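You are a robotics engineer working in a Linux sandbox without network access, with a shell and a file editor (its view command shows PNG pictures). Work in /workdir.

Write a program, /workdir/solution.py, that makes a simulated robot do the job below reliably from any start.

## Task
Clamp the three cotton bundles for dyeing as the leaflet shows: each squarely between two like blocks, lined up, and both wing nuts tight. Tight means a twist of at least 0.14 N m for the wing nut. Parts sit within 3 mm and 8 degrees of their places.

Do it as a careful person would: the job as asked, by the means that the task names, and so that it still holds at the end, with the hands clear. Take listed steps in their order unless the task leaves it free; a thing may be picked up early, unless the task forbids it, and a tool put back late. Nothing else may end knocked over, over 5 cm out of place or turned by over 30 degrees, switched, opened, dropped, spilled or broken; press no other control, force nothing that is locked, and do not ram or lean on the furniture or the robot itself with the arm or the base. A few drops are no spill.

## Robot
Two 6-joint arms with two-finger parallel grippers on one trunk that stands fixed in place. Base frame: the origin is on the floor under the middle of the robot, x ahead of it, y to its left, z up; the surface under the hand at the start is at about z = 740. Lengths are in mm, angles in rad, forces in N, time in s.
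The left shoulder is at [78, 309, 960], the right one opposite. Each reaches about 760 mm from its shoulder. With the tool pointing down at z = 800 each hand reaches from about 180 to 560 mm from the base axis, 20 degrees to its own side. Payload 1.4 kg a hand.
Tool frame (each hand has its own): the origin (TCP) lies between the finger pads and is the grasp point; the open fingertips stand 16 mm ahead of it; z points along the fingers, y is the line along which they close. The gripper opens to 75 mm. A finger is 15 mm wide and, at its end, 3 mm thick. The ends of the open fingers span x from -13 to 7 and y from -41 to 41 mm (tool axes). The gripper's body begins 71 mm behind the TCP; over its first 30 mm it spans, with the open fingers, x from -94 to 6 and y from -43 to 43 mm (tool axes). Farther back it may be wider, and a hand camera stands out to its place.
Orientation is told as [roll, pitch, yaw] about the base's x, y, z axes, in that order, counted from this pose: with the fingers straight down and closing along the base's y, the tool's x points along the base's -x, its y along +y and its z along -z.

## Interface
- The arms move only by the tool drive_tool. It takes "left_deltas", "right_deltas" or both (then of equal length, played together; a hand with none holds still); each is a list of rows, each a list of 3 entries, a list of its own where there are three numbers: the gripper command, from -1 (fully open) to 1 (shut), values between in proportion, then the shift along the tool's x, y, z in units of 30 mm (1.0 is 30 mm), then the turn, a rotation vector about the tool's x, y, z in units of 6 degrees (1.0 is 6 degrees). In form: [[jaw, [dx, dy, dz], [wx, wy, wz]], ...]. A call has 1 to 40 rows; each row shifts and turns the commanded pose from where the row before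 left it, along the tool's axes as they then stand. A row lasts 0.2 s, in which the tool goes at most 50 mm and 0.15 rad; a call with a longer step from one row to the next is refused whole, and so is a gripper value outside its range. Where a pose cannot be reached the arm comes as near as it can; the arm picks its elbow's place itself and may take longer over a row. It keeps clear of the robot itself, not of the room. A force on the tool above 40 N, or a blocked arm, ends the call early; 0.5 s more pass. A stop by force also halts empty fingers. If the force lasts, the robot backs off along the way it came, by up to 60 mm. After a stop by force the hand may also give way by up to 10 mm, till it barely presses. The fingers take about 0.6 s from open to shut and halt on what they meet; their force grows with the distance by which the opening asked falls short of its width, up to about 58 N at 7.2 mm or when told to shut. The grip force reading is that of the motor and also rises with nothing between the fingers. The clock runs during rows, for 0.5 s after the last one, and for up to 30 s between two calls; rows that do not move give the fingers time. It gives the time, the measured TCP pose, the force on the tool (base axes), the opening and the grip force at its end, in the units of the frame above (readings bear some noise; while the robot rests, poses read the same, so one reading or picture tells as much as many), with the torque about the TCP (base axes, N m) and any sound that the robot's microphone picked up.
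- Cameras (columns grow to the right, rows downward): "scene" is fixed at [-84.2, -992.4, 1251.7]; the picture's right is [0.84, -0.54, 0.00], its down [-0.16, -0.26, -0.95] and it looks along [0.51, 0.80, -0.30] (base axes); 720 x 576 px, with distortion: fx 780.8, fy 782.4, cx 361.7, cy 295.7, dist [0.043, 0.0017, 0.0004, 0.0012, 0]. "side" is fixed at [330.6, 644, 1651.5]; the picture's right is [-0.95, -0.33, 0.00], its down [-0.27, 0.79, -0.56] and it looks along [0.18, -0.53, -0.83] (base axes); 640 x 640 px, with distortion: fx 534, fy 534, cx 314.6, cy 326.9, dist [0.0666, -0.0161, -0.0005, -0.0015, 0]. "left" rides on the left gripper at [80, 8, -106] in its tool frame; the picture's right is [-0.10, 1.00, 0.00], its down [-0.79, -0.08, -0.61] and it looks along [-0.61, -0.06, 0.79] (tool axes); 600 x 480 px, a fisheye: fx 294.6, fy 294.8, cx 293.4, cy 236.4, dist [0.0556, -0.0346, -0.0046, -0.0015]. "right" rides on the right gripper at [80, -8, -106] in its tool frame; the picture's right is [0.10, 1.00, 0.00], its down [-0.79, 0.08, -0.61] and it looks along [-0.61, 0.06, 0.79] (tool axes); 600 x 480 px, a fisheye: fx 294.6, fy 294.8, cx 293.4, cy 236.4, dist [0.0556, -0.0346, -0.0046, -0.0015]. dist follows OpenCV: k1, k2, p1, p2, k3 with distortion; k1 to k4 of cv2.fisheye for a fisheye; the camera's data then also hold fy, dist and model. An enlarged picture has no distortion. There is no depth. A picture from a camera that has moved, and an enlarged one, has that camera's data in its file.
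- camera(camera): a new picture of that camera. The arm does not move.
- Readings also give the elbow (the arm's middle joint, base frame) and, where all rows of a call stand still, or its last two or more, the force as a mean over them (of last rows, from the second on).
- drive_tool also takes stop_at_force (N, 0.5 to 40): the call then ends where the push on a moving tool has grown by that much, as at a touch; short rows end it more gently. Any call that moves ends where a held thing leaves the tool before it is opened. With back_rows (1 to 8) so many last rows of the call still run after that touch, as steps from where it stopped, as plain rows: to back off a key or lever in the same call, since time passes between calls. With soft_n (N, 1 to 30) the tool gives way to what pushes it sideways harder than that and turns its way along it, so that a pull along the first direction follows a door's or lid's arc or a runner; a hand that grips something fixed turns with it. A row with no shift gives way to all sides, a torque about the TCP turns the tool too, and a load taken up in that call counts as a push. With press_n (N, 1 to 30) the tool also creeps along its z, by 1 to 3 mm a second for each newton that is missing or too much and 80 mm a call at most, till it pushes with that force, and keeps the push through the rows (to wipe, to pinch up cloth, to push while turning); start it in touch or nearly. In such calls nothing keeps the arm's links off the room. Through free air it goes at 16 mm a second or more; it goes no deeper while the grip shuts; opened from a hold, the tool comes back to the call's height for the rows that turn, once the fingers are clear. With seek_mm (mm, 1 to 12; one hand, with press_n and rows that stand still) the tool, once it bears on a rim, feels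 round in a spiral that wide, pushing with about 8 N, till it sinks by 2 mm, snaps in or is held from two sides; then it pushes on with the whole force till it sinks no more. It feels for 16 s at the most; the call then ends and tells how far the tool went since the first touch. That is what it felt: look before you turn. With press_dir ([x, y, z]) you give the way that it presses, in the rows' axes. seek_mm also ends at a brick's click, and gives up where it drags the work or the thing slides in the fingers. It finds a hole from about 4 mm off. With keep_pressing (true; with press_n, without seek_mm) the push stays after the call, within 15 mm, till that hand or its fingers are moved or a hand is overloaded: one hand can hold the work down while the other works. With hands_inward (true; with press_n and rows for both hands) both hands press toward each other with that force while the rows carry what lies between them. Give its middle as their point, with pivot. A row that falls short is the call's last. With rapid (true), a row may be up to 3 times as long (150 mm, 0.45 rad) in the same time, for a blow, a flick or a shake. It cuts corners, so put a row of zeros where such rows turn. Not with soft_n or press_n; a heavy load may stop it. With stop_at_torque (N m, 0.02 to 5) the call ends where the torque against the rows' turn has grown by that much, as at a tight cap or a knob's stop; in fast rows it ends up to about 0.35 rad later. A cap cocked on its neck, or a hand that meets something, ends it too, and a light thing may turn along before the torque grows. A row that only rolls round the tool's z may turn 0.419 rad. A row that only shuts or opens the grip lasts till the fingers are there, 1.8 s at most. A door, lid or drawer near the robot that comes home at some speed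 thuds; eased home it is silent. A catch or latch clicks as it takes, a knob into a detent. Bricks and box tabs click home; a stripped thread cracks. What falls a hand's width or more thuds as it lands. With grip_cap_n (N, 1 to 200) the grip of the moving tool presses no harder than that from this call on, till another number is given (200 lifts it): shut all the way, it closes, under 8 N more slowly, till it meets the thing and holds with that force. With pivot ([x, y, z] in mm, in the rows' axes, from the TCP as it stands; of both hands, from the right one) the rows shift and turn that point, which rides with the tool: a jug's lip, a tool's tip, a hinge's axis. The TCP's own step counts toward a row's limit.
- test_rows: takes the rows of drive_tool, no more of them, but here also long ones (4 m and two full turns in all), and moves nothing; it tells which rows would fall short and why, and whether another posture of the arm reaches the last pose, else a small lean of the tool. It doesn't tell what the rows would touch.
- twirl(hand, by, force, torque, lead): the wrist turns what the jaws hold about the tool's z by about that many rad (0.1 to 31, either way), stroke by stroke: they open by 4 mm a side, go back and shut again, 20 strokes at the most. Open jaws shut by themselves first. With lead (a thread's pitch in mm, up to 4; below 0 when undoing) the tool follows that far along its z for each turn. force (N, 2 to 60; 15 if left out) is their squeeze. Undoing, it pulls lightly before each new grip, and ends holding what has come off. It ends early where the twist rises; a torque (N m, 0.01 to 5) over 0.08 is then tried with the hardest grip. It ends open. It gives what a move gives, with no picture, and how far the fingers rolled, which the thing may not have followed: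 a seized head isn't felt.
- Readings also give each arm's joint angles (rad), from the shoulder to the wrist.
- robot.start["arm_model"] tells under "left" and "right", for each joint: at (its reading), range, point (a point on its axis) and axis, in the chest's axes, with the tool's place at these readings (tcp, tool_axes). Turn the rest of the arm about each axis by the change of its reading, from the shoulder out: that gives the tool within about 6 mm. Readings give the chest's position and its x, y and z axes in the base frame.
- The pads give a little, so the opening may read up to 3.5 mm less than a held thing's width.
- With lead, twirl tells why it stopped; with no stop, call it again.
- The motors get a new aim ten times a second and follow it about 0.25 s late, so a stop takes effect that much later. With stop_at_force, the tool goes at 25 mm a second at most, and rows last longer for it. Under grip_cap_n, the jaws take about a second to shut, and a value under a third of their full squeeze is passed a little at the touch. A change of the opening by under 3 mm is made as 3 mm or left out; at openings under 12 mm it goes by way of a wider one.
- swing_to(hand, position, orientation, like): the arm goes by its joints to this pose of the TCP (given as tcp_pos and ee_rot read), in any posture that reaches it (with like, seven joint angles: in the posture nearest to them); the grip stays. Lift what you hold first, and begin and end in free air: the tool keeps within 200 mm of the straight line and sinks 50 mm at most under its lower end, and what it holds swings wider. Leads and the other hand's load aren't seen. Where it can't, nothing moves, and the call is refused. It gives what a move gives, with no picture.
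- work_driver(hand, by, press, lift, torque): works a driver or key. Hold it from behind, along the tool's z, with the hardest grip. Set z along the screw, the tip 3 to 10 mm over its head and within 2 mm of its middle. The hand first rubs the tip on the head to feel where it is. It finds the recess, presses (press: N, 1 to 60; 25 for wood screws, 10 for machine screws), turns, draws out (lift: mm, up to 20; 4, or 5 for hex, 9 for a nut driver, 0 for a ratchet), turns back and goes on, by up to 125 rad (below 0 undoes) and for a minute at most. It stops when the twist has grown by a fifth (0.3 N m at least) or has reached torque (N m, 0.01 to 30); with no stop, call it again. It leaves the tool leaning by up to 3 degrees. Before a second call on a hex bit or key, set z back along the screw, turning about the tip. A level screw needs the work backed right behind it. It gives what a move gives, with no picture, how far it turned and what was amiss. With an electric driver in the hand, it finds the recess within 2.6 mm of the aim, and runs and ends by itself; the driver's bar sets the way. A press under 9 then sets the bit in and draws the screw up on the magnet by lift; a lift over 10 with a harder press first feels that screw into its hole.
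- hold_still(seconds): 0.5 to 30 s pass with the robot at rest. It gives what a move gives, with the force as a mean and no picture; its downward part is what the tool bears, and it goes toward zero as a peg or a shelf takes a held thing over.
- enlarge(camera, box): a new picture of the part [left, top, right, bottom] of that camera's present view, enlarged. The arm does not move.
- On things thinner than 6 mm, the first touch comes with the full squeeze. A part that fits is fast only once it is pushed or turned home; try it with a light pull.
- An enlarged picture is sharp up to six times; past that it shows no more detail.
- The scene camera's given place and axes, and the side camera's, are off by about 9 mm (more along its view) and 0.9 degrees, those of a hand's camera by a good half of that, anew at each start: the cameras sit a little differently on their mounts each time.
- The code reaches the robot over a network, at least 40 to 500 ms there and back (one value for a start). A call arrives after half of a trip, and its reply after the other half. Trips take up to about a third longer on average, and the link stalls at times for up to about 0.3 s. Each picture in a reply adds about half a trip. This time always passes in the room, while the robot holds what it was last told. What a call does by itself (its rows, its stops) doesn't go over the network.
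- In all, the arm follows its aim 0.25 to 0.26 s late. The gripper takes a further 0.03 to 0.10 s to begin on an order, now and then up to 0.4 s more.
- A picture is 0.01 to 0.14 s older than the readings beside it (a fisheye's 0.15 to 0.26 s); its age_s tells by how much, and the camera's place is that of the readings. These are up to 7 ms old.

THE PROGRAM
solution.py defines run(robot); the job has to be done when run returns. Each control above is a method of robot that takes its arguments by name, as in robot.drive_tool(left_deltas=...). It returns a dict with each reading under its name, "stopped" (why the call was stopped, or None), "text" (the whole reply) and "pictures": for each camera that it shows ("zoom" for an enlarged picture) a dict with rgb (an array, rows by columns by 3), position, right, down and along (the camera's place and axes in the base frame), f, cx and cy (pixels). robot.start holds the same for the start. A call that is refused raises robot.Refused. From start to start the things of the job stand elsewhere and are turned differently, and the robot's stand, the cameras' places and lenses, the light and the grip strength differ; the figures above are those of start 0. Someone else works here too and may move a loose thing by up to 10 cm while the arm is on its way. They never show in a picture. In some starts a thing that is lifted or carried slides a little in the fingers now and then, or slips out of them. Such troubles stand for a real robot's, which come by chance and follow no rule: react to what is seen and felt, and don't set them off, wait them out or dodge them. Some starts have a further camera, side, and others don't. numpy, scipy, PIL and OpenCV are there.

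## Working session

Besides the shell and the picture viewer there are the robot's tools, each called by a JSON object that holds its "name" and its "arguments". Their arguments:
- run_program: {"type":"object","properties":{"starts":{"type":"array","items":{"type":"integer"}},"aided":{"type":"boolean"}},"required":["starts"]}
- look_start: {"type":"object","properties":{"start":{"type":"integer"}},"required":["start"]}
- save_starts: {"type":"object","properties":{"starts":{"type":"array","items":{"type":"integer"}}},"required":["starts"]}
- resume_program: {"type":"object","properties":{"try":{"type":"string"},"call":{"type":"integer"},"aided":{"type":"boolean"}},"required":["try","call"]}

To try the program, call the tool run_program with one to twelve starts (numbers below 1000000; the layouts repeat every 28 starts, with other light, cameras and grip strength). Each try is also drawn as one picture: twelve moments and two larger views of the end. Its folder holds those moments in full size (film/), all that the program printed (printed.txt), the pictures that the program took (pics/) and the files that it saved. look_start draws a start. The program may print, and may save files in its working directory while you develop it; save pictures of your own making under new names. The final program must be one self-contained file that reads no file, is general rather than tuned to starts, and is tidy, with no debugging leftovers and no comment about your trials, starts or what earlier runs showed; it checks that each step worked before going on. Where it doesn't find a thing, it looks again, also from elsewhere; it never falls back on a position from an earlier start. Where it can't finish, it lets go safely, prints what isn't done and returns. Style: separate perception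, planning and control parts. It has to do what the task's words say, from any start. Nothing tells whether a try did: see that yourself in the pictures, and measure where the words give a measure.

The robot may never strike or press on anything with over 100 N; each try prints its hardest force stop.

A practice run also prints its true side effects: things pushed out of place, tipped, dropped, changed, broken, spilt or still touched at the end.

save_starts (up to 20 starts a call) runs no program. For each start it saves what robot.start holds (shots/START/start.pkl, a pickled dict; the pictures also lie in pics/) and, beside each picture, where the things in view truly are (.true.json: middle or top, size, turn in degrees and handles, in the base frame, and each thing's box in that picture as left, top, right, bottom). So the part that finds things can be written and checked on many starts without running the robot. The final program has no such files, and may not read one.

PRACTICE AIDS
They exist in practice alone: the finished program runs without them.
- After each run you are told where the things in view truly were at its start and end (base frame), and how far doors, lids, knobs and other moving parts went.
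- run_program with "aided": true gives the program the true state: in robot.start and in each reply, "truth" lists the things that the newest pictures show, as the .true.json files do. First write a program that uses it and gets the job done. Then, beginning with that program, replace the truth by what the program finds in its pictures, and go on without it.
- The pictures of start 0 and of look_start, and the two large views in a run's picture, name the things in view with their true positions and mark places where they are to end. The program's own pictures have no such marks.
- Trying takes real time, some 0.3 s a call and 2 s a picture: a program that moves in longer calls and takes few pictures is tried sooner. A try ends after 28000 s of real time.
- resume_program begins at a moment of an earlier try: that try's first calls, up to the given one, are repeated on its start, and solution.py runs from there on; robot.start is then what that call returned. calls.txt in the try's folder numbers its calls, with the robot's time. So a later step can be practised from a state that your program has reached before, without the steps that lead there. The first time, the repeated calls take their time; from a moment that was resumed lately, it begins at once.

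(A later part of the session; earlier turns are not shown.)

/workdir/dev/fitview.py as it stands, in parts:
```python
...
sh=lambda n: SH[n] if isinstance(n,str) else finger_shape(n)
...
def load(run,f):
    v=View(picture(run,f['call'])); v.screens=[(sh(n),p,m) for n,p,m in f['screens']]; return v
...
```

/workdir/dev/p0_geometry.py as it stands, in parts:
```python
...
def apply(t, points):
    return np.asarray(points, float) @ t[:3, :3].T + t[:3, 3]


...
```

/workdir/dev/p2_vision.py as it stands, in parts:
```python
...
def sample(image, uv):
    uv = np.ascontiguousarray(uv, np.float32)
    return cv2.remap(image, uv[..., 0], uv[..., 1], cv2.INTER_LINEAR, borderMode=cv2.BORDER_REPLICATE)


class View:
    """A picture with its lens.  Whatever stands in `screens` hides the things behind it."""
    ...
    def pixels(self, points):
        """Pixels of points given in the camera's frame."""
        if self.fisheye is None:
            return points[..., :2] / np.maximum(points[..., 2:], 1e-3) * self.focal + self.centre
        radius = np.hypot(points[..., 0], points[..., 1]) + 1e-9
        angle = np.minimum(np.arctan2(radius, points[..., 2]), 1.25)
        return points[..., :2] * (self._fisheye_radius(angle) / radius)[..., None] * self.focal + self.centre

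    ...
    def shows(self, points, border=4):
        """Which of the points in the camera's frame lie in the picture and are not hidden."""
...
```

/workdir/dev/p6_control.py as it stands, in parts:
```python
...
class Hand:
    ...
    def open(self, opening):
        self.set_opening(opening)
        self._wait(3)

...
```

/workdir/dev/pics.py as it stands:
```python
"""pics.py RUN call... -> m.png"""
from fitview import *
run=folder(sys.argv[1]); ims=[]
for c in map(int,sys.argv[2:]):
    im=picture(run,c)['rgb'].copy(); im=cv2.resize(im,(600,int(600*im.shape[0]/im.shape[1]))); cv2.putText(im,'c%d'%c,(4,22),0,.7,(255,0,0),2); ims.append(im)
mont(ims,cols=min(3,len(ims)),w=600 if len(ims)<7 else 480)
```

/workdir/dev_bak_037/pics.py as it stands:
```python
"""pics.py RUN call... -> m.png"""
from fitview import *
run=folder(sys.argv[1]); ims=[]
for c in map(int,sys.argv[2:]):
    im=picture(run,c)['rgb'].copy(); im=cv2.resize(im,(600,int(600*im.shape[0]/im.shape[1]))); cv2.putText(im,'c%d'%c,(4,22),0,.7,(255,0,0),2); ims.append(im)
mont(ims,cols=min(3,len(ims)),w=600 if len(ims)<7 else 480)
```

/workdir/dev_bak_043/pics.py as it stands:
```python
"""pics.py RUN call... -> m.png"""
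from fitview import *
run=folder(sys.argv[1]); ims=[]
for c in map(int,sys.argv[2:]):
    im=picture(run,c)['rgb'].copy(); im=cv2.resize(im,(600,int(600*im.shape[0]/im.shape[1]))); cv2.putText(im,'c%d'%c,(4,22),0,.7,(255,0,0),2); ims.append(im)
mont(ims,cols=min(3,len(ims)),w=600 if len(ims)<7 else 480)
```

```bash
cd /workdir/dev; export OMP_NUM_THREADS=1 OPENBLAS_NUM_THREADS=1; python pics.py 046_start39 235 261 191 240; cat p2_vision.py
```

```text
# ======================================================================================
# Perception: fitting shapes to pictures
# ======================================================================================

def ramp(value, low, high):
    return np.clip((value - low) / (high - low), 0, 1)


def colour_share(rgb, name):
    """How much each pixel looks like the named kind of part, or like the table (0 to 1)."""
    r, g, b = np.moveaxis(rgb, -1, 0)
    top = rgb.max(-1) + 8
    if name == 'table':
        return ramp((np.minimum(g, b) - r) / top, 0.08, 0.20) * ramp((b - g) / top, 0.36, 0.24)
    if name == 'round':
        return ramp((r - g) / top, 0.15, 0.45) * ramp((g - b) / (np.abs(r - b) + 8), 0.22, 0.12)
    if name == 'square':
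        return ramp((np.minimum(r, g) - b) / top, 0.28, 0.42) * ramp((r - g) / top, 0.32, 0.22)
    if name == 'triangle':
        return ramp((b - np.maximum(r, g)) / top, 0.16, 0.34)
    if name == 'bundle':
        return ramp((top - 8 - rgb.min(-1)) / top, 0.22, 0.10) * ramp(top, 70, 110)
    if name == 'bar':
        return ramp((r - g) / top, 0.03, 0.18) * ramp((g - b) / (np.abs(r - b) + 4), 0.03, 0.13)
    if name == 'finger':
        return ramp(top, 75, 45)
    if name == 'base':
        return ramp((r - g) / top, -0.14, -0.04) * ramp(top, 50, 80)
    return 1 - colour_share(rgb, 'table')


def sample(image, uv):
    uv = np.ascontiguousarray(uv, np.float32)
    return cv2.remap(image, uv[..., 0], uv[..., 1], cv2.INTER_LINEAR, borderMode=cv2.BORDER_REPLICATE)


class View:
    """A picture with its lens.  Whatever stands in `screens` hides the things behind it."""

    def __init__(self, picture):
        self.rgb = np.asarray(picture['rgb'], np.float32)
        self.focal = np.array([picture['f'], picture.get('fy', picture['f'])])
        self.centre = np.array([picture['cx'], picture['cy']])
        self.fisheye = picture['dist'] if picture.get('model') == 'fisheye' else None
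        self.size = np.array(self.rgb.shape[1::-1])
        axes = np.column_stack([picture['right'], picture['down'], picture['along']])
        self.pose = pose(Rotation.from_matrix(axes).as_matrix(), picture['position'])
        self.screens = []                # (shape, pose in the camera's frame, margin)
        self.depth_error = 0.0           # of a distance told from a thing's size, as a share of it
        self._shares = {}

    def _fisheye_radius(self, angle):
        return angle * np.polyval([*self.fisheye[::-1], 1.0], angle * angle)

    def pixels(self, points):
        """Pixels of points given in the camera's frame."""
        if self.fisheye is None:
            return points[..., :2] / np.maximum(points[..., 2:], 1e-3) * self.focal + self.centre
        radius = np.hypot(points[..., 0], points[..., 1]) + 1e-9
        angle = np.minimum(np.arctan2(radius, points[..., 2]), 1.25)
        return points[..., :2] * (self._fisheye_radius(angle) / radius)[..., None] * self.focal + self.centre

    def rays(self, uv):
        flat = (np.asarray(uv, float) - self.centre) / self.focal
        if self.fisheye is None:
            return unit(np.concatenate([flat, np.ones_like(flat[..., :1])], -1))
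        angles = np.linspace(0, 1.25, 200)
        angle = np.interp(np.linalg.norm(flat, axis=-1), self._fisheye_radius(angles), angles)
        return np.concatenate([unit(flat) * np.sin(angle)[..., None], np.cos(angle)[..., None]], -1)

    def on_level(self, uv, z):
        """Where in the room the pixels' lines of sight come down to the height z."""
        rays = self.rays(uv) @ self.pose[:3, :3].T
        return self.pose[:3, 3] + rays * ((z - self.pose[2, 3]) / np.minimum(rays[..., 2:], -1e-3))

    def scale(self, point):
        """Pixels to a millimetre at a point in the camera's frame."""
        return self.focal[0] / length(point)

    def shows(self, points, border=4):
        """Which of the points in the camera's frame lie in the picture and are not hidden."""
        uv = self.pixels(points)
        seen = ((uv >= border) & (uv < self.size - border)).all(1) & (unit(points)[:, 2] > 0.5)
        for shape, place, margin in self.screens:
            back = inverse(place)
            seen &= ~shape.hides(back[:3, 3], apply(back, points), margin)
        return seen

    def share(self, name):
        if name not in self._shares:
            self._shares[name] = colour_share(cv2.GaussianBlur(self.rgb, (0, 0), 0.8), name)
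        return self._shares[name]


@dataclass
class Edges:
    """The edge points of a shape that a view shows; normals point outward on the outline."""
    points: np.ndarray
    uv: np.ndarray
    normals: np.ndarray
    outline: np.ndarray
    half_widths: np.ndarray              # in pixels, where a point is the middle of a rod
    shown: float                         # their share of all the edges that face the camera


def project_edges(view, shape, place):
    rows = shape.edges(inverse(place)[:3, 3])
    seen = view.shows(apply(place, rows[:, :3]))
    points, tangents, outward, radii = np.split(rows[seen], (3, 6, 9), axis=1)
    in_camera = apply(place, points)
    uv = view.pixels(in_camera)
    along = unit(view.pixels(apply(place, points + 0.1 * tangents)) - uv)
    normals = along[:, ::-1] * (1, -1)
    side = ((view.pixels(apply(place, points + 0.1 * outward)) - uv) * normals).sum(1)
    normals[side < 0] *= -1
    sideways = unit(np.cross(in_camera, tangents @ place[:3, :3].T))
    half_widths = np.abs(((view.pixels(in_camera + radii * sideways) - uv) * normals).sum(1))
    return Edges(points, uv, normals, outward.any(1), half_widths, float(seen.mean()))


def colour_slope(view, uv, normals, offsets):
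    """The colour along each normal at evenly spaced offsets, and its rate of change."""
    line = uv[:, None] + normals[:, None] * offsets[:, None]
    along = (normals[:, ::-1] * (1, -1))[:, None]
    profile = sum(sample(view.rgb, line + k * along) for k in (-1.2, 0, 1.2)) / 3
    step = offsets[1] - offsets[0]
    return profile, gaussian_filter1d(profile, 0.8 / step, axis=1, order=1) / step


def edge_strength(view, uv, normals, offsets):
    profile, slope = colour_slope(view, uv, normals, offsets)
    return np.linalg.norm(slope, axis=2) * np.sqrt(150 / (profile.max(2) + 25))


def rod_strength(view, uv, normals, half_widths, offsets):
    """How well a grey strip of the given width on a coloured ground fits at each offset."""
    def colour_at(across):
        line = uv[:, None] + normals[:, None] * (offsets + across[:, None])[..., None]
        along = (normals[:, ::-1] * (1, -1))[:, None]
        rgb = sum(sample(view.rgb, line + k * along) for k in (-1.5, 0, 1.5)) / 3
        return (rgb - rgb.mean(2, keepdims=True)) / (rgb.mean(2, keepdims=True) + 60)

    gap = 0.8 + 0.15 * half_widths
    steps = []
    for side in (-1, 1):
        inner, outer = (np.linalg.norm(colour_at(side * (0.93 * half_widths + k * gap)), axis=2) for k in (-1, 1))
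        steps.append(np.maximum(outer - inner, 0))
    return gaussian_filter1d(150 * np.sqrt(steps[0] * steps[1]), 1.5, axis=1)


def find_edges(view, shape, edges, reach):
    """The offset along its normal to the picture's edge for each edge point, and its weight."""
    offsets = np.arange(-reach - 2, reach + 2.01, 0.5)
    strength = edge_strength(view, edges.uv, edges.normals, offsets)
    rods = edges.half_widths > 0
    if rods.any():
        strength[rods] = rod_strength(view, edges.uv[rods], edges.normals[rods], edges.half_widths[rods], offsets)
    peaks = (strength >= np.roll(strength, 1, 1)) & (strength > np.roll(strength, -1, 1))
    peaks &= np.abs(offsets) <= reach
    merit = np.minimum(strength, 12 + 0.25 * strength) * peaks
    if edges.outline.any():
        line = edges.uv[:, None] + edges.normals[:, None] * offsets[:, None]
        inner, outer = (sample(view.share(shape.name), line + k * edges.normals[:, None]) for k in (-2.5, 2.5))
        merit *= np.where(edges.outline[:, None], 0.3 + np.clip(inner - outer, -0.25, 0.7), 1)
    best = np.argmax(merit * np.exp(-(offsets / reach) ** 2), axis=1).clip(1, len(offsets) - 2)
    rows = np.arange(len(best))
    a, b, c = (strength[rows, best + k] for k in (-1, 0, 1))
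    fine = np.clip(0.5 * (a - c) / np.minimum(a - 2 * b + c, -1e-6), -1, 1)
    return offsets[best] + 0.5 * fine, ramp(merit[rows, best], 1.5, 8)


@dataclass
class Fit:
    """A shape's pose in a camera's frame, and what the picture says of a small twist from there."""
    place: np.ndarray
    support: float                       # the share of its edge points that lie on an edge
    shown: float
    information: np.ndarray
    pull: np.ndarray                     # the information times the twist that the picture asks for

    def blur(self, covariance):
        """Allow for a further error of the fit."""
        damping = np.linalg.inv(np.eye(6) + self.information @ covariance)
        self.information, self.pull = damping @ self.information, damping @ self.pull


def edge_jacobian(view, edges, place):
    """The edge points' pixels, and how they move with a twist and with a swelling of the outline."""
    uv = view.pixels(apply(place, edges.points))
    slopes = np.stack([((view.pixels(apply(place, edges.points + 0.05 * axis)) - uv) * edges.normals).sum(1)
                       for axis in np.eye(3)], 1) / 0.05
    return uv, np.c_[slopes, np.cross(edges.points, slopes), edges.outline]


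def shared_error(view, edges, place, grain):
    """The covariance of the error that blur and glare give to a fit, however many points it has."""
    middle = edges.points.mean(0)
    sight = middle - inverse(place)[:3, 3]
    angle = 2.5 * grain / np.ptp(edges.uv, axis=0).max()
    covariance = np.diag([(0.7 * grain / view.scale(sight)) ** 2] * 3 + [angle ** 2] * 3)
    covariance[:3, :3] += np.outer(sight, sight) * (angle ** 2 + view.depth_error ** 2)
    return adjoint(shift(*middle)) @ covariance @ adjoint(shift(*middle)).T


def refine(view, shape, place, anchor, doubt, reach):
    """Fit the shape's edges to the picture's; `doubt` is the covariance about `anchor`, in its axes."""
    prior = np.linalg.inv(doubt)
    for reach in [*np.geomspace(reach, 2.5, 2 + int(2.5 * math.log(reach / 2.5))), 2.0]:
        edges = project_edges(view, shape, place)
        if len(edges.uv) < 12:
            return Fit(place, 0.0, edges.shown, np.zeros((6, 6)), np.zeros(6))
        grain = 0.3 + 0.08 * view.scale(apply(place, edges.points).mean(0))
        offsets, weights = find_edges(view, shape, edges, reach)
        targets = edges.uv + offsets[:, None] * edges.normals
        swelling = 0.0
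        for scale in (0.6 * reach, 0.35 * reach, 0.3 * reach):
            uv, jacobian = edge_jacobian(view, edges, place)
            misses = ((targets - uv) * edges.normals).sum(1)
            trust = weights / (1 + ((misses - swelling * edges.outline) / max(scale, grain)) ** 2)
            weighted = jacobian * trust[:, None] / (4 * grain ** 2)
            full, pull = weighted.T @ jacobian, weighted.T @ misses
            stiffness = full[6, 6] + 1 / grain ** 2
            information = full[:6, :6] - np.outer(full[6, :6], full[6, :6]) / stiffness
            reduced = pull[:6] - full[6, :6] * pull[6] / stiffness
            step = np.linalg.solve(information + prior, reduced + prior @ twist_between(place, anchor))
            swelling = (pull[6] - full[6, :6] @ step) / stiffness
            place = place @ twist_pose(step)
    close = np.exp(-((misses - swelling * edges.outline) / (0.5 + 2 * grain)) ** 2)
    fit = Fit(place, float(np.mean(weights * close)), edges.shown, information, reduced - information @ step)
    fit.blur(shared_error(view, edges, place, grain))
    return fit


def slide_to_match(view, shape, place, reach):
    """Slide the shape across the picture by up to `reach` pixels; gives the best score and pose."""
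    edges = project_edges(view, shape, place)
    if len(edges.uv) < 12:
        return -1.0, place
    some = np.flatnonzero(edges.half_widths == 0)[::max(1, len(edges.uv) // 110)]
    uv, normals, outline = edges.uv[some], edges.normals[some], edges.outline[some]
    step = max(1.0, reach / 20)
    grid = np.arange(-reach, reach + 0.01, step)
    slides = np.stack(np.meshgrid(grid, grid), -1).reshape(-1, 2)
    at = uv[:, None] + slides
    gap = (1.0 + step) * normals[:, None]
    across = np.linalg.norm(sample(view.rgb, at + gap) - sample(view.rgb, at - gap), axis=2)
    gap = gap[..., ::-1] * (1, -1)
    along = np.linalg.norm(sample(view.rgb, at + gap) - sample(view.rgb, at - gap), axis=2)
    score = ramp(across - along, 4, 40).mean(0)
    if outline.any():
        at, gap = at[outline], (2.0 + step) * normals[outline, None]
        share = view.share(shape.name)
        score += (sample(share, at - gap) - sample(share, at + gap)).mean(0)
    score *= 1 - 0.1 * (slides ** 2).sum(1) / reach ** 2
    best = int(np.argmax(score))
    middle = uv.mean(0)
    before, after = view.rays([middle, middle + slides[best]])
    distance = length(apply(place, edges.points).mean(0))
    return float(score[best]), shift(*(after - before) * distance) @ place


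def match(view, shape, expected, doubt):
    """The best fit of the shape about its expected pose in the camera's frame."""
    scale = view.scale(expected[:3, 3])
    slide = np.clip(3.5 * scale * math.sqrt(np.linalg.eigvalsh(doubt[:3, :3])[-1]), 5, 130)
    yaw_range = min(2.5 * math.sqrt(doubt[5, 5]), shape.symmetry / 2)
    count = int(yaw_range / max(5 / (scale * shape.radius), 0.05 if shape.radius > 60 else 0.2) + 0.5)
    slid = [slide_to_match(view, shape, expected @ turn(z=yaw), slide)
            for yaw in np.linspace(-yaw_range, yaw_range, 2 * count + 3)[1:-1]]
    turning = math.sqrt(np.trace(doubt[3:5, 3:5]) + min(doubt[5, 5], 0.05 ** 2))
    reach = np.clip(scale * shape.radius * 2 * turning + slide / 15, 4, 20)
    starts = [place for _, place in sorted(slid, key=lambda s: -s[0])[:3]]
    fits = [refine(view, shape, start, expected, 4 * doubt, reach) for start in starts]
    if max(fit.support for fit in fits) < 0.85:
        # With a long reach, two edges that lie side by side may both be drawn to the stronger one.
        fits += [refine(view, shape, start, expected, 4 * doubt, 3.0) for start in (starts[0], expected)]
    return max(fits, key=lambda fit: fit.support)


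def colour_match(view, shape, place):
    """How far the shape's upper face, or else all that lies inside its outline, has the shape's colour."""
    points = shape.solids[0].points
    middle, matches = points.mean(0), []
    for inside in (points[points[:, 2] > points[:, 2].max() - 0.1] * (0.8, 0.8, 1), middle + 0.8 * (points - middle)):
        inside = apply(place, inside)
        inside = inside[view.shows(inside)]
        if shape.coloured and len(inside):
            matches.append(float(sample(view.share(shape.name), view.pixels(inside)[None]).mean()))
    return max(matches, default=1.0)


def patches(view, shape):
    """Poses in the room for the patches that have the shape's colour and size and lie on the table."""
    mask = (view.share(shape.name) > 0.5).astype(np.uint8)
    mask = cv2.morphologyEx(mask, cv2.MORPH_CLOSE if shape is NUT else cv2.MORPH_OPEN, np.ones((7, 7) if shape is BASE else (3, 3)))
    long, short = np.sort(np.ptp(shape.corners[:, :2], axis=0))[::-1]
    least = 0.4 if shape is NUT else 0.75
    count, labels, stats, _ = cv2.connectedComponentsWithStats(mask)
    for label in np.flatnonzero(stats[1:, cv2.CC_STAT_AREA] >= 25) + 1:
        patch = (labels == label).astype(np.uint8)
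        around = cv2.dilate(patch, np.ones((11, 11))) > cv2.dilate(patch, np.ones((5, 5)))
        ground = view.on_level(np.argwhere(patch)[:, ::-1], TABLE_Z + 12)
        middle, sides, angle = cv2.minAreaRect(ground[:, :2].astype(np.float32))
        if (view.share('table')[around].mean() > 0.45
                and least * long < max(sides) < 1.2 * long + 35 and least * short < min(sides) < 1.2 * short + 35):
            yield level_pose(*middle, TABLE_Z, angle * DEG + (math.pi / 2 if sides[1] > sides[0] else 0))


def strips(view, shape):
    """The pose in the room at which a long shape best covers its own colour, even where that runs on into other things."""
    def plane(xs, ys, z):
        return np.stack(np.meshgrid(xs, ys, z), -1)[:, :, 0]

    ground, near = plane(np.arange(150, 760, 5), np.arange(-760, 760, 5), TABLE_Z + 12), np.arange(-170, 171, 5)
    points = apply(inverse(view.pose), ground)
    contrast = sample(view.share(shape.name) - view.share('table'), view.pixels(points))
    contrast *= view.shows(points.reshape(-1, 3)).reshape(contrast.shape)
    options = []
    for yaw in np.arange(0, 180, 4) * DEG:
        distance = shape.solids[0].distance(apply(turn(z=-yaw), plane(near, near, 6)))
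        inside, about = distance < 0, np.abs(distance - 13) < 7
        scores = cv2.filter2D(contrast, -1, inside / inside.sum() - about / about.sum(), borderType=cv2.BORDER_CONSTANT)
        options.append((scores.max(), level_pose(*ground.reshape(-1, 3)[scores.argmax(), :2], TABLE_Z, yaw)))
    score, place = max(options, key=lambda option: option[0])
    return [place] if score > 0.9 else []Traceback (most recent call last):
  File "/workdir/dev/pics.py", line 5, in <module>
    im=picture(run,c)['rgb'].copy(); im=cv2.resize(im,(600,int(600*im.shape[0]/im.shape[1]))); cv2.putText(im,'c%d'%c,(4,22),0,.7,(255,0,0),2); ims.append(im)
       ~~~~~~~^^^^^^^
  File "/workdir/dev/fitview.py", line 10, in picture
    f=fs[calls.index(call)-len(calls)]; j=json.load(open(f[:-3]+'json')); j['rgb']=np.array(Image.open(f).convert('RGB')); return j
         ~~~~~~~~~~~^^^^^^
ValueError: 240 is not in list
```

View /workdir/m.png

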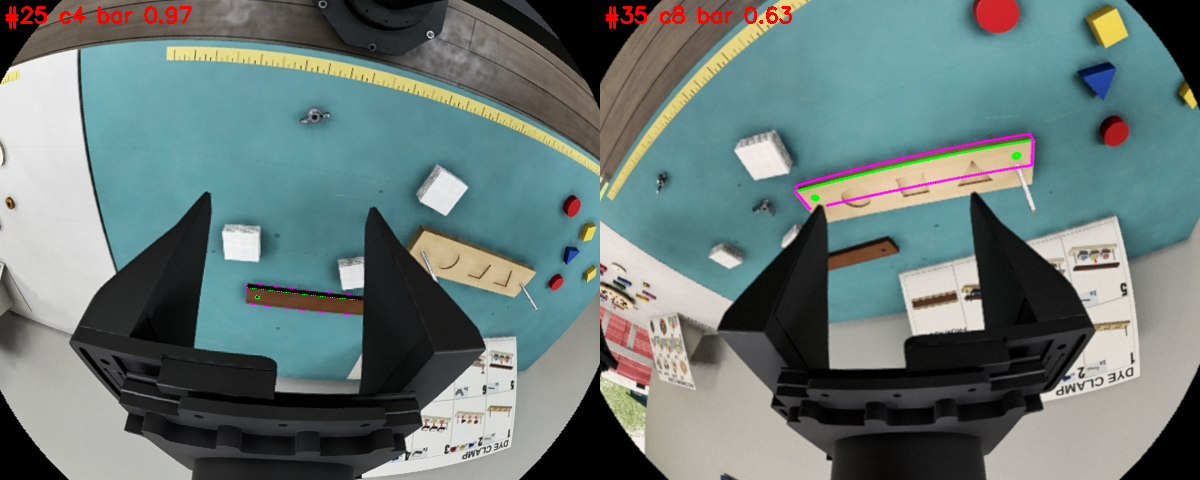

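```bash
cd /workdir/dev; export OMP_NUM_THREADS=1 OPENBLAS_NUM_THREADS=1; cat pics.py fitview.py lib.py | head -70; python pics.py 046_start39 235 261
```

```text
"""pics.py RUN call... -> m.png"""
from fitview import *
run=folder(sys.argv[1]); ims=[]
for c in map(int,sys.argv[2:]):
    im=picture(run,c)['rgb'].copy(); im=cv2.resize(im,(600,int(600*im.shape[0]/im.shape[1]))); cv2.putText(im,'c%d'%c,(4,22),0,.7,(255,0,0),2); ims.append(im)
mont(ims,cols=min(3,len(ims)),w=600 if len(ims)<7 else 480)
"""fitview.py RUNFOLDER fit numbers... [refit] -> m.png (magenta/green: fit; yellow: expected)"""
from lib import *
import json
from PIL import Image
SH={s.name:s for s in BLOCKS+[BUNDLE,BAR,BASE,NUT,PALM,gripper_shape(39)]}
sh=lambda n: SH[n] if isinstance(n,str) else finger_shape(n)
def picture(run,call):
    calls=[int(l.split()[0]) for l in open(run+'/calls.txt') if l.split()[-1] in('camera','enlarge')]
    fs=sorted((f for f in glob.glob(run+'/pics/*.png') if not os.path.basename(f).startswith('000')),key=lambda f:int(os.path.basename(f).split('_')[0]))
    f=fs[calls.index(call)-len(calls)]; j=json.load(open(f[:-3]+'json')); j['rgb']=np.array(Image.open(f).convert('RGB')); return j
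def load(run,f):
    v=View(picture(run,f['call'])); v.screens=[(sh(n),p,m) for n,p,m in f['screens']]; return v
def folder(x): return x if '/' in x else glob.glob(f'/workdir/runs/{x}*')[0]
if __name__=='__main__':
    run=folder(sys.argv[1]); F=pickle.load(open(run+'/fits.pkl','rb')); ims=[]; A=sys.argv[2:]
    for i in [int(x) for x in A if x.isdigit()]:
        f=F[i]; v=load(run,f); s=sh(f['shape']); place,sup=f['place'],f['support']
        if 'refit' in A: fit=match(v,s,f['expected'],f['doubt']); place,sup=fit.place,fit.support
        e=project_edges(v,s,place); ext=np.ptp(e.uv,axis=0).max() if len(e.uv) else 600; S=int(np.clip(450/ext,1,8))
        im=overlay(v,[(s,place)] if 'bare' not in A else [],S=S,crop=None if 'full' in A or 'bare' in A else 60); im=cv2.resize(im,(600,int(600*im.shape[0]/im.shape[1])))
        cv2.putText(im,'#%d c%d %s %.2f'%(i,f['call'],f['shape'],sup),(4,22),0,.7,(255,0,0),2); ims.append(im)
    mont(ims,cols=min(3,len(ims)),w=600 if len(ims)<7 else 480)
import glob,os,pickle,sys
_d=os.path.dirname(os.path.abspath(__file__))
for _f in sorted(glob.glob(_d+'/p[0-9]_*.py')): exec(compile(open(_f).read(),_f,'exec'))
from mont import mont
sys.path.insert(0,'/workdir')
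np.set_printoptions(precision=2,suppress=True,linewidth=200)
def overlay(view,items,S=2,crop=None):
    im=cv2.resize(view.rgb.astype(np.uint8),None,fx=S,fy=S,interpolation=cv2.INTER_CUBIC); allp=[]
    for shape,place in items:
        e=project_edges(view,shape,place); allp.append(e.uv)
        for p,o in zip(e.uv,e.outline): cv2.circle(im,tuple(int(round(x*16)) for x in (p+.5)*S-.5),14,(255,0,255) if o else (0,255,0),-1,cv2.LINE_AA,4)
    if crop and len(np.vstack(allp)):
        p=np.vstack(allp)*S; c=(p.min(0)+p.max(0))/2; r=(p.max(0)-p.min(0)).max()/2+crop
        im=cv2.getRectSubPix(im,(int(2*r),int(2*r)),tuple(c))
    return im
def true_pose(t): return level_pose(t['centre'][0],t['centre'][1],t['foot_top_z'][0],t['yaw']*DEG)
def reading_pose(r,h): return pose(Rotation.from_euler('xyz',r[h+'_ee_rot']).as_matrix()@FINGERS_DOWN,r[h+'_tcp_pos'])
def restored(run,call):
    from layouts import start
    run=run if '/' in run else glob.glob(f'/workdir/runs/{run}*')[0]
    fs=sorted(glob.glob(run+'/state_*.pkl')); f=[x for x in fs if int(x[-8:-4])<=call][-1]; st=pickle.load(open(f,'rb'))
    class R: pass
    r=R(); r.start=start(int(run.split('start')[-1])%28); job=Job(r)
    t=open(_d+'/tail.py').read(); exec(t[t.index('def _restore'):t.index('def checkpoint')],globals()); _restore(job,st); return job
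```

View /workdir/m.png

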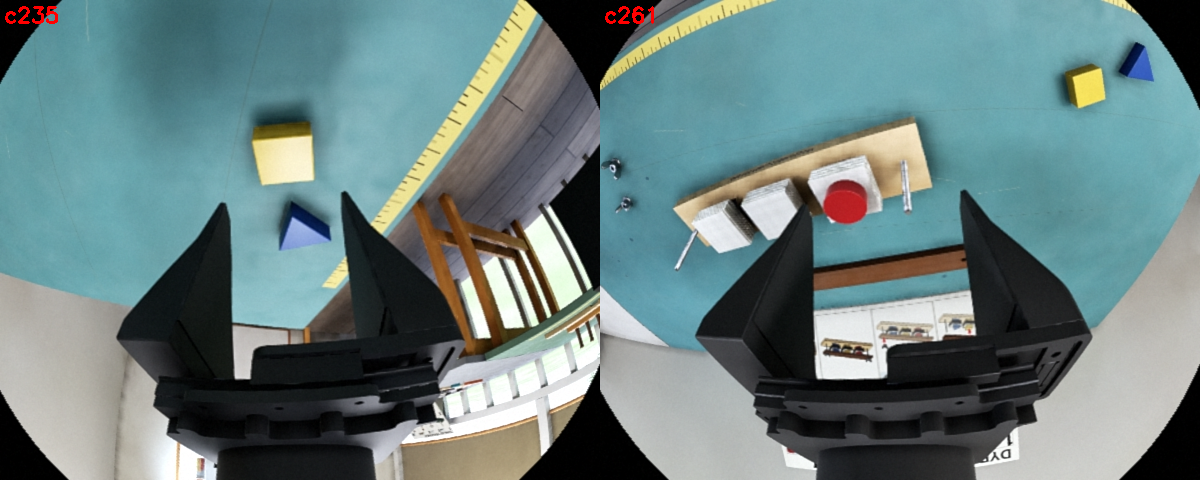

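```bash
cd /workdir/runs; grep -hE "FAIL sup (0\.[6-9]|1\.)" -H 04[0-6]_*/log.txt | grep measure | grep -v 046_start39 | awk '{print $1,$3,$4,$5,$6,$9,$11,$13,$14,$15,$16,$17,$18}' | sed 's/\/log.txt:/ /' | sort -k7,7 -r | head -60
```

```text
046_start49 [289 measure #561 bundle 7 0.96 0.37 139 (-0.5 -0.0 -0.3|-0.1 -0.1 -0.0)
045_start53 [161 measure #251 bar 9 0.95 0.36 422 (0.2 -1.2 -0.3|0.1 -0.1 -0.0)
046_start49 [134 measure #233 square 4 0.89 0.36 163 (0.3 -0.0 0.2|-0.0 0.0 -0.0)
046_start54 [41 measure #94 square 1 0.86 1.00 279 (-0.6 -0.1 0.5|0.3 0.2 -0.1)
046_start33 [335 measure #547 bundle 7 0.83 0.35 395 (0.1 0.9 -0.8|0.1 0.1 0.2)
043_start43 [395 measure #616 bundle 8 0.83 0.65 265 (-0.6 -1.6 0.4|0.6 0.3 0.8)
046_start58 [343 measure #599 bar 9 0.81 0.43 367 (-0.7 0.1 1.3|0.1 -0.3 -0.1)
046_start50 [287 measure #493 square 1 0.81 0.84 217 (-0.4 0.6 -0.4|-0.0 -0.1 -0.1)
045_start46 [168 measure #262 square 1 0.81 0.32 161 (0.4 0.7 0.4|-0.0 0.1 0.1)
046_start58 [331 measure #583 bar 9 0.80 0.44 365 (-0.5 0.1 0.7|0.1 -0.2 -0.0)
046_start58 [387 measure #648 bar 9 0.79 0.25 266 (-0.2 0.2 0.3|0.1 0.1 -0.0)
046_start58 [340 measure #595 bar 9 0.79 0.43 366 (-0.7 0.2 1.2|0.0 -0.3 -0.1)
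046_start58 [369 measure #631 bar 9 0.78 0.55 380 (-0.5 0.2 -0.2|-0.0 0.2 0.0)
045_start48 [314 measure #496 bar 9 0.77 0.51 405 (-2.9 0.5 -0.9|-1.2 -0.6 -0.4)
045_start48 [313 measure #494 bar 9 0.77 0.65 406 (-0.0 -0.0 1.0|-0.5 -1.0 -0.5)
046_start55 [81 measure #171 bundle 8 0.75 0.42 361 (0.3 0.4 -0.6|-0.0 -0.1 0.0)
046_start58 [352 measure #611 bar 9 0.73 0.33 370 (-1.1 -0.0 1.5|0.0 -0.2 -0.1)
046_start58 [364 measure #627 bar 9 0.71 0.37 374 (-1.3 0.2 1.8|0.1 -0.3 0.1)
043_start43 [395 measure #614 bundle 6 0.71 0.71 239 (0.4 0.1 -1.0|0.2 0.1 -0.0)
046_start58 [355 measure #615 bar 9 0.70 0.34 374 (-1.8 -0.1 1.1|-0.0 0.2 -0.2)
```

```bash
cd /workdir/dev; export OMP_NUM_THREADS=1 OPENBLAS_NUM_THREADS=1; cat > t_col.py <<'E'
from fitview import *
out=[]
for run in sys.argv[2:]:
    try: F=pickle.load(open(run+'/fits.pkl','rb'))
    except Exception: continue
    calls=[int(l.split()[0]) for l in open(run+'/calls.txt') if l.split()[-1] in('camera','enlarge')]
    fs=sorted((f for f in glob.glob(run+'/pics/*.png') if not os.path.basename(f).startswith('000')),key=lambda f:int(os.path.basename(f).split('_')[0]))
    last=None
    for i,f in enumerate(F):
        if f['support']<0.5 or f['shape'] not in('round','square','triangle','bundle','bar','base') or f['shown']<0.12: continue
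        if last!=f['call']:
            try: p=fs[calls.index(f['call'])-len(calls)]
            except Exception: continue
            j=json.load(open(p[:-3]+'json')); j['rgb']=np.array(Image.open(p).convert('RGB')); v=View(j); last=f['call']
        v.screens=[(sh(n),p,m) for n,p,m in f['screens']]; s=sh(f['shape'])
        points=s.solids[0].points; middle=points.mean(0); cols=[]
        for inside in (points[points[:, 2] > points[:, 2].max() - 0.1] * (0.8, 0.8, 1), middle + 0.8 * (points - middle)):
            inside=apply(f['place'],inside); inside=inside[v.shows(inside)]
            cols.append(sample(cv2.GaussianBlur(v.rgb,(0,0),.8),v.pixels(inside)[None])[0][::max(1,len(inside)//40)] if len(inside) else np.zeros((0,3)))
        out.append((os.path.basename(run),i,f['call'],f['shape'],f['support'],f['shown'],cols))
pickle.dump(out,open(sys.argv[1],'wb'))
E
(python t_col.py /tmp/c1.pkl ../runs/046_* & python t_col.py /tmp/c2.pkl ../runs/045_* ../runs/043_*; wait)
```

```text
(no output)
```

```bash
cd /workdir/dev; cat p5_plan.py
```

```text
# ======================================================================================
# Planning
# ======================================================================================

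@dataclass
class Grip:
    """How a kind of part is held."""
    width: float
    force: float
    tip_height: float                    # of the fingertips over the part's underside
    yaw: float = 0.0                     # of the tool in the part's frame
    across: float = 0.0                  # from the part's origin to the middle between the jaws
    pitch: float = 14 * DEG              # the one that suits best

    @property
    def opening(self):
        return min(WIDEST_OPENING, round(self.width + 22))

    @property
    def release(self):
        return round(self.width + 12)


GRIPS = {'round': Grip(38, 30, 7.0), 'square': Grip(33.6, 30, 7.0), 'triangle': Grip(37.5, 30, 7.0, across=6.25),
         'bundle': Grip(52, 15, 4.5), 'bar': Grip(40, 55, 3.0, pitch=3 * DEG), 'nut': Grip(36, 200, 6.0, yaw=math.pi / 2)}
STUD_GRIP = Grip(6, 55, 50)
PITCHES = np.array([14, 3, 24, -8, 33, 41, 46]) * DEG
FINE_PITCHES = PITCHES[:4]
PAD_MIDDLE, FINGERTIP = (-1.0, 0.0, 11.0), [(6.5, 0.0, 16.0), (-6.5, 0.0, 16.0)]
SHUT_TIPS = [(x, y, 16.0) for x in (-6.5, 6.5) for y in (-2.5, 2.5)]
TABLE_GRID = np.array([(x, y, TABLE_Z) for x in range(240, 620, 20) for y in range(-640, 660, 20)])
LOOK_HEIGHT = 45.0
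IMPOSSIBLE = 100.0
STROKE_END = 90 * DEG                    # of the hand, to either side of the arm's direction


def grasp_pose(grip, pitch, flip=0.0):
    """The tool's pose in the frame of a part that it grips."""
    tool = tool_pose((0, 0, 0), 0.0, pitch)
    tool[:3, 3] = -apply(tool, PAD_MIDDLE)[0], 0, grip.tip_height - apply(tool, FINGERTIP)[:, 2].min()
    return shift(y=grip.across) @ turn(z=grip.yaw + flip) @ tool


def ways_to_hold(shape, pitches):
    """The grasps of a kind of part at these pitches, each with its cost."""
    grip = GRIPS[shape.name]
    return [(2.5 * abs(pitch - grip.pitch), grasp_pose(grip, pitch, flip))
            for pitch in pitches for flip in ((0.0, math.pi) if grip.across else (0.0,))]


def squared_in_jaws(held):
    """The pose in the tool's frame that a part takes when the jaws shut on its flat y faces."""
    across = np.array([0.0, math.copysign(1, held[1, 1]), 0.0])
    return pose(rotation(np.cross(held[:3, 1], across)) @ held[:3, :3], held[:3, 3] * (1, 0, 1))


def tool_yaw(tool):
    return math.atan2(-tool[0, 1], tool[1, 1])


def gap(shape, place, part, floor=0.0):
    """About the least distance, up to 40 mm, from a shape at a pose to what of a part rises above the floor."""
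    bodies = [body for body in part.shape.bodies if part.position[2] + body.vertices[:, 2].max() > floor]
    points = apply(inverse(part.pose) @ place, shape.points)
    points = points[(points[:, 2] < part.shape.height + 40) & (np.hypot(*points[:, :2].T) < part.shape.radius + 60)]
    if not len(points) or not bodies:
        return 40.0
    edges = apply(inverse(place) @ part.pose, np.vstack([body.points for body in bodies]))
    return float(min(*(body.distance(points).min() for body in bodies), shape.distance(edges).min(), 40.0))


@dataclass
class Move:
    """An arm that takes a part by a grasp, and the pose to which it is to bring the part."""
    cost: float
    arm: Arm
    grasp: np.ndarray
    goal: np.ndarray


def easiest(moves):
    return min((move for move in moves if move.cost < IMPOSSIBLE), key=lambda move: move.cost, default=None)


class Planner:
    """Chooses arms, grasps, places and paths from what the scene knows."""

    def __init__(self, scene):
        self.scene = scene

    def clearance(self, shape, place, *ignored, floor=0.0):
        return min((gap(shape, place, part, floor) for part in self.scene.standing(*ignored)), default=40.0)

    # ---------------------------------------------------------------- paths

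    @staticmethod
    def within_reach(arm, tool):
        """The pose, drawn in or raised forward as far as the elbow and the wrist need it."""
        for _ in range(40):
            elbow, wrist = arm.joints(arm.reading_for(tool, rounds=1))[2:4]
            azimuth = arm.polar(tool[:3, 3])[0]
            if elbow < JOINT_RANGES[2, 0] - 0.03:
                tool = shift(*-4 * heading(azimuth)) @ tool
            elif wrist > JOINT_RANGES[3, 1]:
                tool = pose(rotation(1.5 * DEG * heading(azimuth - math.pi / 2)) @ tool[:3, :3], tool[:3, 3])
            else:
                break
        return tool

    def sweep(self, arm, start, end):
        """Poses from start to end, round the arm's root and the way that the wrist can turn."""
        def unfold(tool):
            azimuth, radius = arm.polar(tool[:3, 3])
            yaw = azimuth + wrap(tool_yaw(tool) - azimuth)
            return np.array([azimuth, radius, tool[2, 3], yaw]), turn(z=-yaw) @ pose(tool[:3, :3])

        (first, first_lean), (last, last_lean) = unfold(start), unfold(end)
        count = 1 + int(max(length(end[:3, 3] - start[:3, 3]) / 30, abs(last[3] - first[3]) / 0.25))
        poses = []
        for share in np.linspace(0, 1, count + 1):
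            azimuth, radius, z, yaw = first + (last - first) * share
            tool = level_pose(*arm.point(azimuth, radius, z), yaw) @ blend(first_lean, last_lean, share)
            poses.append(self.within_reach(arm, tool))
        return poses

    def route(self, arm, goal):
        """Up, across and down to the goal, no higher than is needed to pass well clear of things."""
        start = arm.pose
        bodies = [(gripper_shape(5 * math.ceil(arm.opening / 5)), np.eye(4))]
        bodies += [(part.shape, part.local.value) for part in self.scene.parts if part.holder is arm]
        all_known = all(part.found for part in self.scene.parts)
        for height in TABLE_Z + np.array([40, 65, 90, 115, 135, 160] if all_known else [160]):
            path = self.sweep(arm, *(shift(z=max(0, height - tool[2, 3])) @ tool for tool in (start, goal)))
            if all(self.clearance(shape, tool @ local) > 14 for tool in path for shape, local in bodies) \
                    and not any(map(arm.meets_body, path)):
                break
        return path

    @staticmethod
    def facing(arm, position, target):
        """The tool's pose at a position from which its camera has the target in the free part of its picture."""
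        yaw, pitch = math.atan2(*(target - position)[1::-1]), 0.0
        for _ in range(3):
            sight = target - apply(tool_pose(position, yaw, pitch), arm.lens[:3, 3])
            pitch = math.atan2(length(sight[:2]), -sight[2]) - 17 * DEG
        return tool_pose(position, yaw, pitch)

    def watch_poses(self, watcher, worker, tool):
        """Two poses from which the watcher together best sees the bar's ends past the worker at this pose."""
        base = self.scene.base.pose
        middle = apply(base, (0, 0, 60))
        ends = apply(base, [(x, 0, z) for x in STUDS for z in (BOARD_TOP + 10, STUD_TOP + 15)])
        busy, gripper, back = worker.skeleton(tool), gripper_shape(40), inverse(tool)

        def keeps_off(watching):
            return nearest(np.vstack([watcher.skeleton(watching), watching[:3, 3]]), np.vstack([busy, ends])) > 150

        poses, gains = [], []
        for offset, radius, z in itertools.product(range(-60, 31, 10), range(240, 600, 50), range(900, 1110, 40)):
            position = watcher.point(watcher.polar(middle)[0] - offset * DEG * watcher.side, radius, z)
            watching = self.facing(watcher, position, middle)
            if not 230 < position[0] < 560 or watcher.slack(watching) < 0.05 or watcher.meets_body(watching) \
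                    or not keeps_off(watching):
                continue
            eye = apply(watching, watcher.lens[:3, 3])
            free = ~gripper.hides(apply(back, eye), apply(back, ends), 12.0)
            free &= [nearest(np.linspace(eye, end, 20), busy[:15]) > 60 for end in ends]
            sights = ends[1::2] - eye
            worth = (0.1 + 0.9 * free.reshape(2, 2).all(1)) * (400 / np.linalg.norm(sights, axis=1)) ** 2
            worth *= ramp(unit(eye - middle)[2], 0.2, 0.45)
            poses.append(watching)
            gains.append([w * (np.eye(3) - np.outer(s, s)) for w, s in zip(worth, unit(sights))])
        gains = np.reshape(gains, (-1, 2, 3, 3))
        doubts = np.trace(np.linalg.inv(gains[:, None] + gains + 0.05 * np.eye(3)), axis1=3, axis2=4).sum(2)
        for pair in np.transpose(np.unravel_index(np.argsort(doubts, axis=None), doubts.shape)):
            if all(map(keeps_off, self.sweep(watcher, *(poses[k] for k in pair)))):
                return [poses[k] for k in pair]
        return []

    # ---------------------------------------------------------------- grasps

    def strain(self, arm, tool, opening, *ignored):
        """How awkward it is to work at this pose of the tool; at least IMPOSSIBLE where it cannot be done."""
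        slack = min(arm.slack(tool), arm.slack(shift(z=30) @ tool) + 0.02)
        gripper = gripper_shape(opening)
        heights = apply(tool, gripper.corners)[:, 2]
        if slack < 0 or heights[gripper.corners[:, 2] < -20].min() < TABLE_Z + 7 or arm.meets_body(tool):
            return IMPOSSIBLE * (2 + abs(slack))
        clearance = self.clearance(gripper, tool, *ignored, floor=heights.min() - 1.0)
        if clearance < 2.5:
            return IMPOSSIBLE + 2.5 - clearance
        return 4 * max(0.0, 0.2 - slack) + max(0.0, 1 - clearance / 12) + 0.15 * abs(arm.joints(tool)[5])

    def best_turn(self, arm, part, place, grasp, opening=None):
        """The least strain of holding the part at a place by this grasp, and the place turned to suit."""
        opening = opening or GRIPS[part.shape.name].release
        turned = [place @ like for like in part.shape.likenesses()]
        return min(((self.strain(arm, each @ grasp, opening, part), each) for each in turned),
                   key=lambda option: option[0])

    def pickups(self, part, pitches, offsets=(0,)):
        """For each arm and way to hold the part: its cost, the arm and the grasp."""
        for arm, (cost, way), offset in itertools.product(self.scene.arms, ways_to_hold(part.shape, pitches), offsets):
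            if arm.polar(part.position)[1] < 720 + abs(offset):
                grasp = shift(offset) @ way
                strain, turned = self.best_turn(arm, part, part.pose, grasp, GRIPS[part.shape.name].opening)
                if strain < IMPOSSIBLE:
                    yield strain + cost + abs(offset) / 60, arm, inverse(part.pose) @ turned @ grasp

    def goal_strain(self, arm, part, goal, grasp):
        """The strain of holding the part at its goal; a nut also has to be turned there."""
        if part.shape is NUT:
            return self.stroke_strain(arm, part, goal, grasp)
        return self.best_turn(arm, part, goal, grasp)[0]

    def direct(self, part, goal):
        """The easiest way to take the part to the goal in one go, or None."""
        return easiest(Move(cost + self.goal_strain(arm, part, goal, grasp), arm, grasp, goal) for cost, arm, grasp
                       in self.pickups(part, FINE_PITCHES, (0, -30, 30) if part.shape is BAR else (0,)))

    @staticmethod
    def stroke_room(arm, tool):
        """How far the hand may still turn clockwise."""
        return wrap(tool_yaw(tool) - arm.polar(tool[:3, 3])[0]) + STROKE_END

    def stroke_start(self, arm, place, grasp):
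        """The tool's pose at which it grips a nut for the longest stroke."""
        tools = [place @ like @ grasp for like in NUT.likenesses()]
        return min(tools, key=lambda tool: abs(self.stroke_room(arm, tool) - STROKE_END - 15 * DEG))

    def stroke_strain(self, arm, nut, place, grasp):
        """The strain of turning a nut at this place through whole strokes."""
        middle = arm.polar(place[:3, 3])[0] - tool_yaw(place @ grasp)
        return max(self.strain(arm, place @ turn(z=middle + angle) @ grasp, GRIPS['nut'].release, nut)
                   for angle in (-STROKE_END, 0, STROKE_END))

    def turning(self, nut):
        """The easiest arm and grasp by which to turn a nut that is on its stud, or None."""
        return easiest(Move(cost + self.stroke_strain(arm, nut, nut.pose, grasp), arm, grasp, nut.pose)
                       for arm in self.scene.arms for cost, grasp in ways_to_hold(NUT, FINE_PITCHES))

    # ---------------------------------------------------------------- bringing parts within reach

    def room(self, part, points, yaw, kept_free=()):
        """At each of the points, how far the part would keep from all else, and from the table's edge."""
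        spine, girth = (np.linspace(-135, 135, 10), 24) if part.shape is BAR else ([0.0], part.shape.radius)
        discs = points[:, None] + np.outer(spine, heading(yaw)) + (0, 0, 5)
        others = [(other.shape, other.pose) for other in self.scene.standing(part)] + list(kept_free)
        rooms = [shape.solids[0].distance(apply(inverse(place), discs)).min(1) for shape, place in others]
        inside = [min(map(self.scene.room_on_table, row[[0, -1]])) for row in discs]
        return np.min(rooms, axis=0) - girth, np.array(inside) - girth

    def spots(self, part, points, yaw, kept_free=()):
        """Those of the points at which the part may stand, each with the room that it has there."""
        rooms, inside = self.room(part, points, yaw, kept_free)
        return [(point, room) for point, room in zip(points, np.minimum(rooms, inside - 10)) if room > 10]

    def useful_grasps(self, arm, part, goal=None):
        """The grasps by which the arm could take the part on to its goal, if it has one."""
        grasps = [grasp for _, grasp in ways_to_hold(part.shape, FINE_PITCHES[:3])]
        return [grasp for grasp in grasps if goal is not None and self.goal_strain(arm, part, goal, grasp) < IMPOSSIBLE] or grasps

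    def taking_strain(self, arm, part, place, grasps):
        """How awkward it would be for the arm to take the part from this place by one of the grasps."""
        return min(self.best_turn(arm, part, place, grasp, GRIPS[part.shape.name].opening)[0] for grasp in grasps)

    def relay(self, part, receiver, final_goal, kept_free):
        """A move that sets the part down on the table where the receiving arm gets at it well, or None."""
        grasps = self.useful_grasps(receiver, part, final_goal)
        elsewhere = TABLE_GRID[np.linalg.norm(TABLE_GRID - part.position, axis=1) > 30]
        pickups = sorted(self.pickups(part, FINE_PITCHES if part.shape is BAR else PITCHES), key=lambda pickup: pickup[0])
        yaws = np.arange(0, 180, 15) * DEG if part.shape is BAR else [0.0]
        options = [(max(0, abs(receiver.polar(point)[1] - 370) - 80) / 25 + max(0, arm.polar(point)[1] - 480) / 50
                    + max(0, 50 - room) / 15 + length(point - part.position) / 400, arm, point, yaw)
                   for yaw in yaws if pickups for point, room in self.spots(part, elsewhere, yaw, kept_free)
                   for arm in {pickup[1] for pickup in pickups}]
        moves = []
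        for awkwardness, arm, point, yaw in sorted(options, key=lambda option: option[0])[:150]:
            if moves and awkwardness > easiest(moves).cost - 1:
                break
            if part.shape is not BAR:
                yaw = np.mean([each.polar(point)[0] for each in (arm, receiver)]) - GRIPS[part.shape.name].yaw
            goal = level_pose(*point, yaw)
            awkwardness += self.taking_strain(receiver, part, goal, grasps)
            moves += [Move(cost + awkwardness + self.best_turn(arm, part, goal, grasp)[0], arm, grasp, goal)
                      for cost, _, grasp in [pickup for pickup in pickups if pickup[1] is arm][:4] if awkwardness < IMPOSSIBLE]
            moves = [move for move in moves if move.cost < IMPOSSIBLE]
        return easiest(moves)

    @staticmethod
    def press_pose(arm, point, roll):
        """The pose, as upright as the arm's reach allows, at which the shut fingertips bear on a point."""
        for pitch in np.arange(0, 56, 3) * DEG:
            tool = tool_pose((0, 0, 0), arm.polar(point)[0], pitch) @ turn(z=roll)
            tips = apply(tool, SHUT_TIPS)
            tool[:3, 3] = point - (*tips[:, :2].mean(0), tips[:, 2].min())
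            if arm.slack(tool) > 0.06:
                break
        return tool

    def drag(self, part, receiver):
        """How to draw in a part that no grasp reaches by pressing on its top: the arm and the tool's poses, or None."""
        yaw, top = yaw_of(part.pose), np.array([0, 0, HUB_TOP if part.shape is NUT else part.shape.height])
        steps = np.array([(x, y, 0) for x in range(-200, 1, 10) for y in range(-300, 301, 20)])
        points = flat_on_table(part.pose)[:3, 3] + steps
        options = [(length(point - part.position) / 100 + max(0, 35 - room) / 8 + max(0, arm.polar(point)[1] - 490) / 15
                    + 3 * (arm is not receiver), arm, point)
                   for point, room in self.spots(part, points, yaw) for arm in self.scene.arms if arm.polar(point)[1] < 560]
        best, grasps = (IMPOSSIBLE, None), self.useful_grasps(receiver, part)
        for awkwardness, taker, point in sorted(options, key=lambda option: option[0])[:200]:
            if awkwardness > best[0] - 0.5:
                break
            track = np.linspace(part.position, point, 2 + int(length(point - part.position) / 25))
            rooms = self.room(part, track, yaw)[0]
            if rooms[1:].min() < min(8, rooms[0]) or self.taking_strain(taker, part, level_pose(*point, yaw), grasps) >= IMPOSSIBLE:
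                continue
            for arm, roll in itertools.product(self.scene.arms, (-90 * DEG, 90 * DEG)):
                if arm.polar(part.position)[1] < 750:
                    tools = [self.press_pose(arm, each + top, roll) for each in track]
                    strain = max(self.strain(arm, tool, 0, part) for tool in tools) + 8 * max(0, tilt_of(tools[0]) - 35 * DEG)
                    best = min(best, (awkwardness + strain, (arm, tools)), key=lambda option: option[0])
        return best[1]

    # ---------------------------------------------------------------- the base

    @staticmethod
    def stretch(arm, *base_poses):
        """For each pose of the base, by how much it lies outside the ring in which the arm turns a nut at ease."""
        grasp = grasp_pose(GRIPS['nut'], PITCHES[0])
        for reach in range(475, 410, -5):
            hub = arm.point(0.0, reach, TABLE_Z + BAR_TOP + 30)
            if min(arm.slack(level_pose(*hub, yaw) @ grasp) for yaw in (0.0, math.pi)) > 0.09:
                break
        radii = np.array([[arm.polar(apply(place, (x, 0, 0)))[1] for x in (*STUDS, 0)] for place in base_poses])
        return np.maximum(radii.max(1) - reach, 260 - radii.min(1))

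    def builder(self, base_pose):
        """The arm that best reaches the base at this pose."""
        return min(self.scene.arms, key=lambda arm: self.stretch(arm, base_pose)[0])

    def base_move(self):
        """Where to slide the base so that one arm reaches both studs: the path, and the parts in its way."""
        base, best = self.scene.base, (math.inf, None, [])
        steps = range(-200, 201, 20)
        goals = [level_pose(*base.position + (x, y, 0), yaw_of(base.pose) + yaw * DEG)
                 for x in steps for y in steps for yaw in (0, -12, 12, -25, 25, -40, 40, -55, 55)]
        options = []
        for goal, stretch in zip(goals, np.min([self.stretch(arm, *goals) for arm in self.scene.arms], axis=0)):
            if stretch < -8:
                ends = apply(goal, [(x, 0, 0) for x in STUDS]) - apply(base.pose, [(x, 0, 0) for x in STUDS])
                twist = abs(wrap(yaw_of(goal) - yaw_of(base.pose)))
                options.append((np.linalg.norm(ends, axis=1).mean() + 100 * twist + 2 * max(0, stretch + 25), goal))
        for cost, goal in sorted(options, key=lambda option: option[0]):
            if cost > best[0]:
                break
            if min(self.scene.room_on_table(corner) for corner in apply(goal, BASE.solids[0].vertices)) < 15:
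                continue
            path = [blend(base.pose, goal, share) for share in np.linspace(0, 1, 6)[1:]]
            gaps = {part: [BASE.solids[0].distance(apply(inverse(place) @ part.pose, part.shape.points)).min()
                           for place in path] for part in self.scene.standing(base) if part.holder is None}
            in_way = [part for part in gaps if min(gaps[part]) < 10 or gaps[part][-1] < 22]
            cost += sum(1000 if part.shape is BAR else 90 for part in in_way)
            best = min(best, (cost, path, in_way), key=lambda option: option[0])
        return best[1:]

    def stud_grasp(self, path):
        """The easiest arm and grasp by which to slide the base along the path, or None."""
        base, moves = self.scene.base, []
        for arm, x, pitch, yaw in itertools.product(self.scene.arms, STUDS, PITCHES[:5], np.arange(0, 360, 20) * DEG):
            grasp = shift(x) @ turn(z=yaw) @ grasp_pose(STUD_GRIP, pitch)
            cost = sum(self.strain(arm, place @ grasp, 40, base) for place in (base.pose, path[-1]))
            travel = length((path[-1] @ grasp - base.pose @ grasp)[:3, 3])
            moves.append(Move(cost + abs(pitch) - travel / 30, arm, grasp, path[-1]))
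        return easiest(moves)
```

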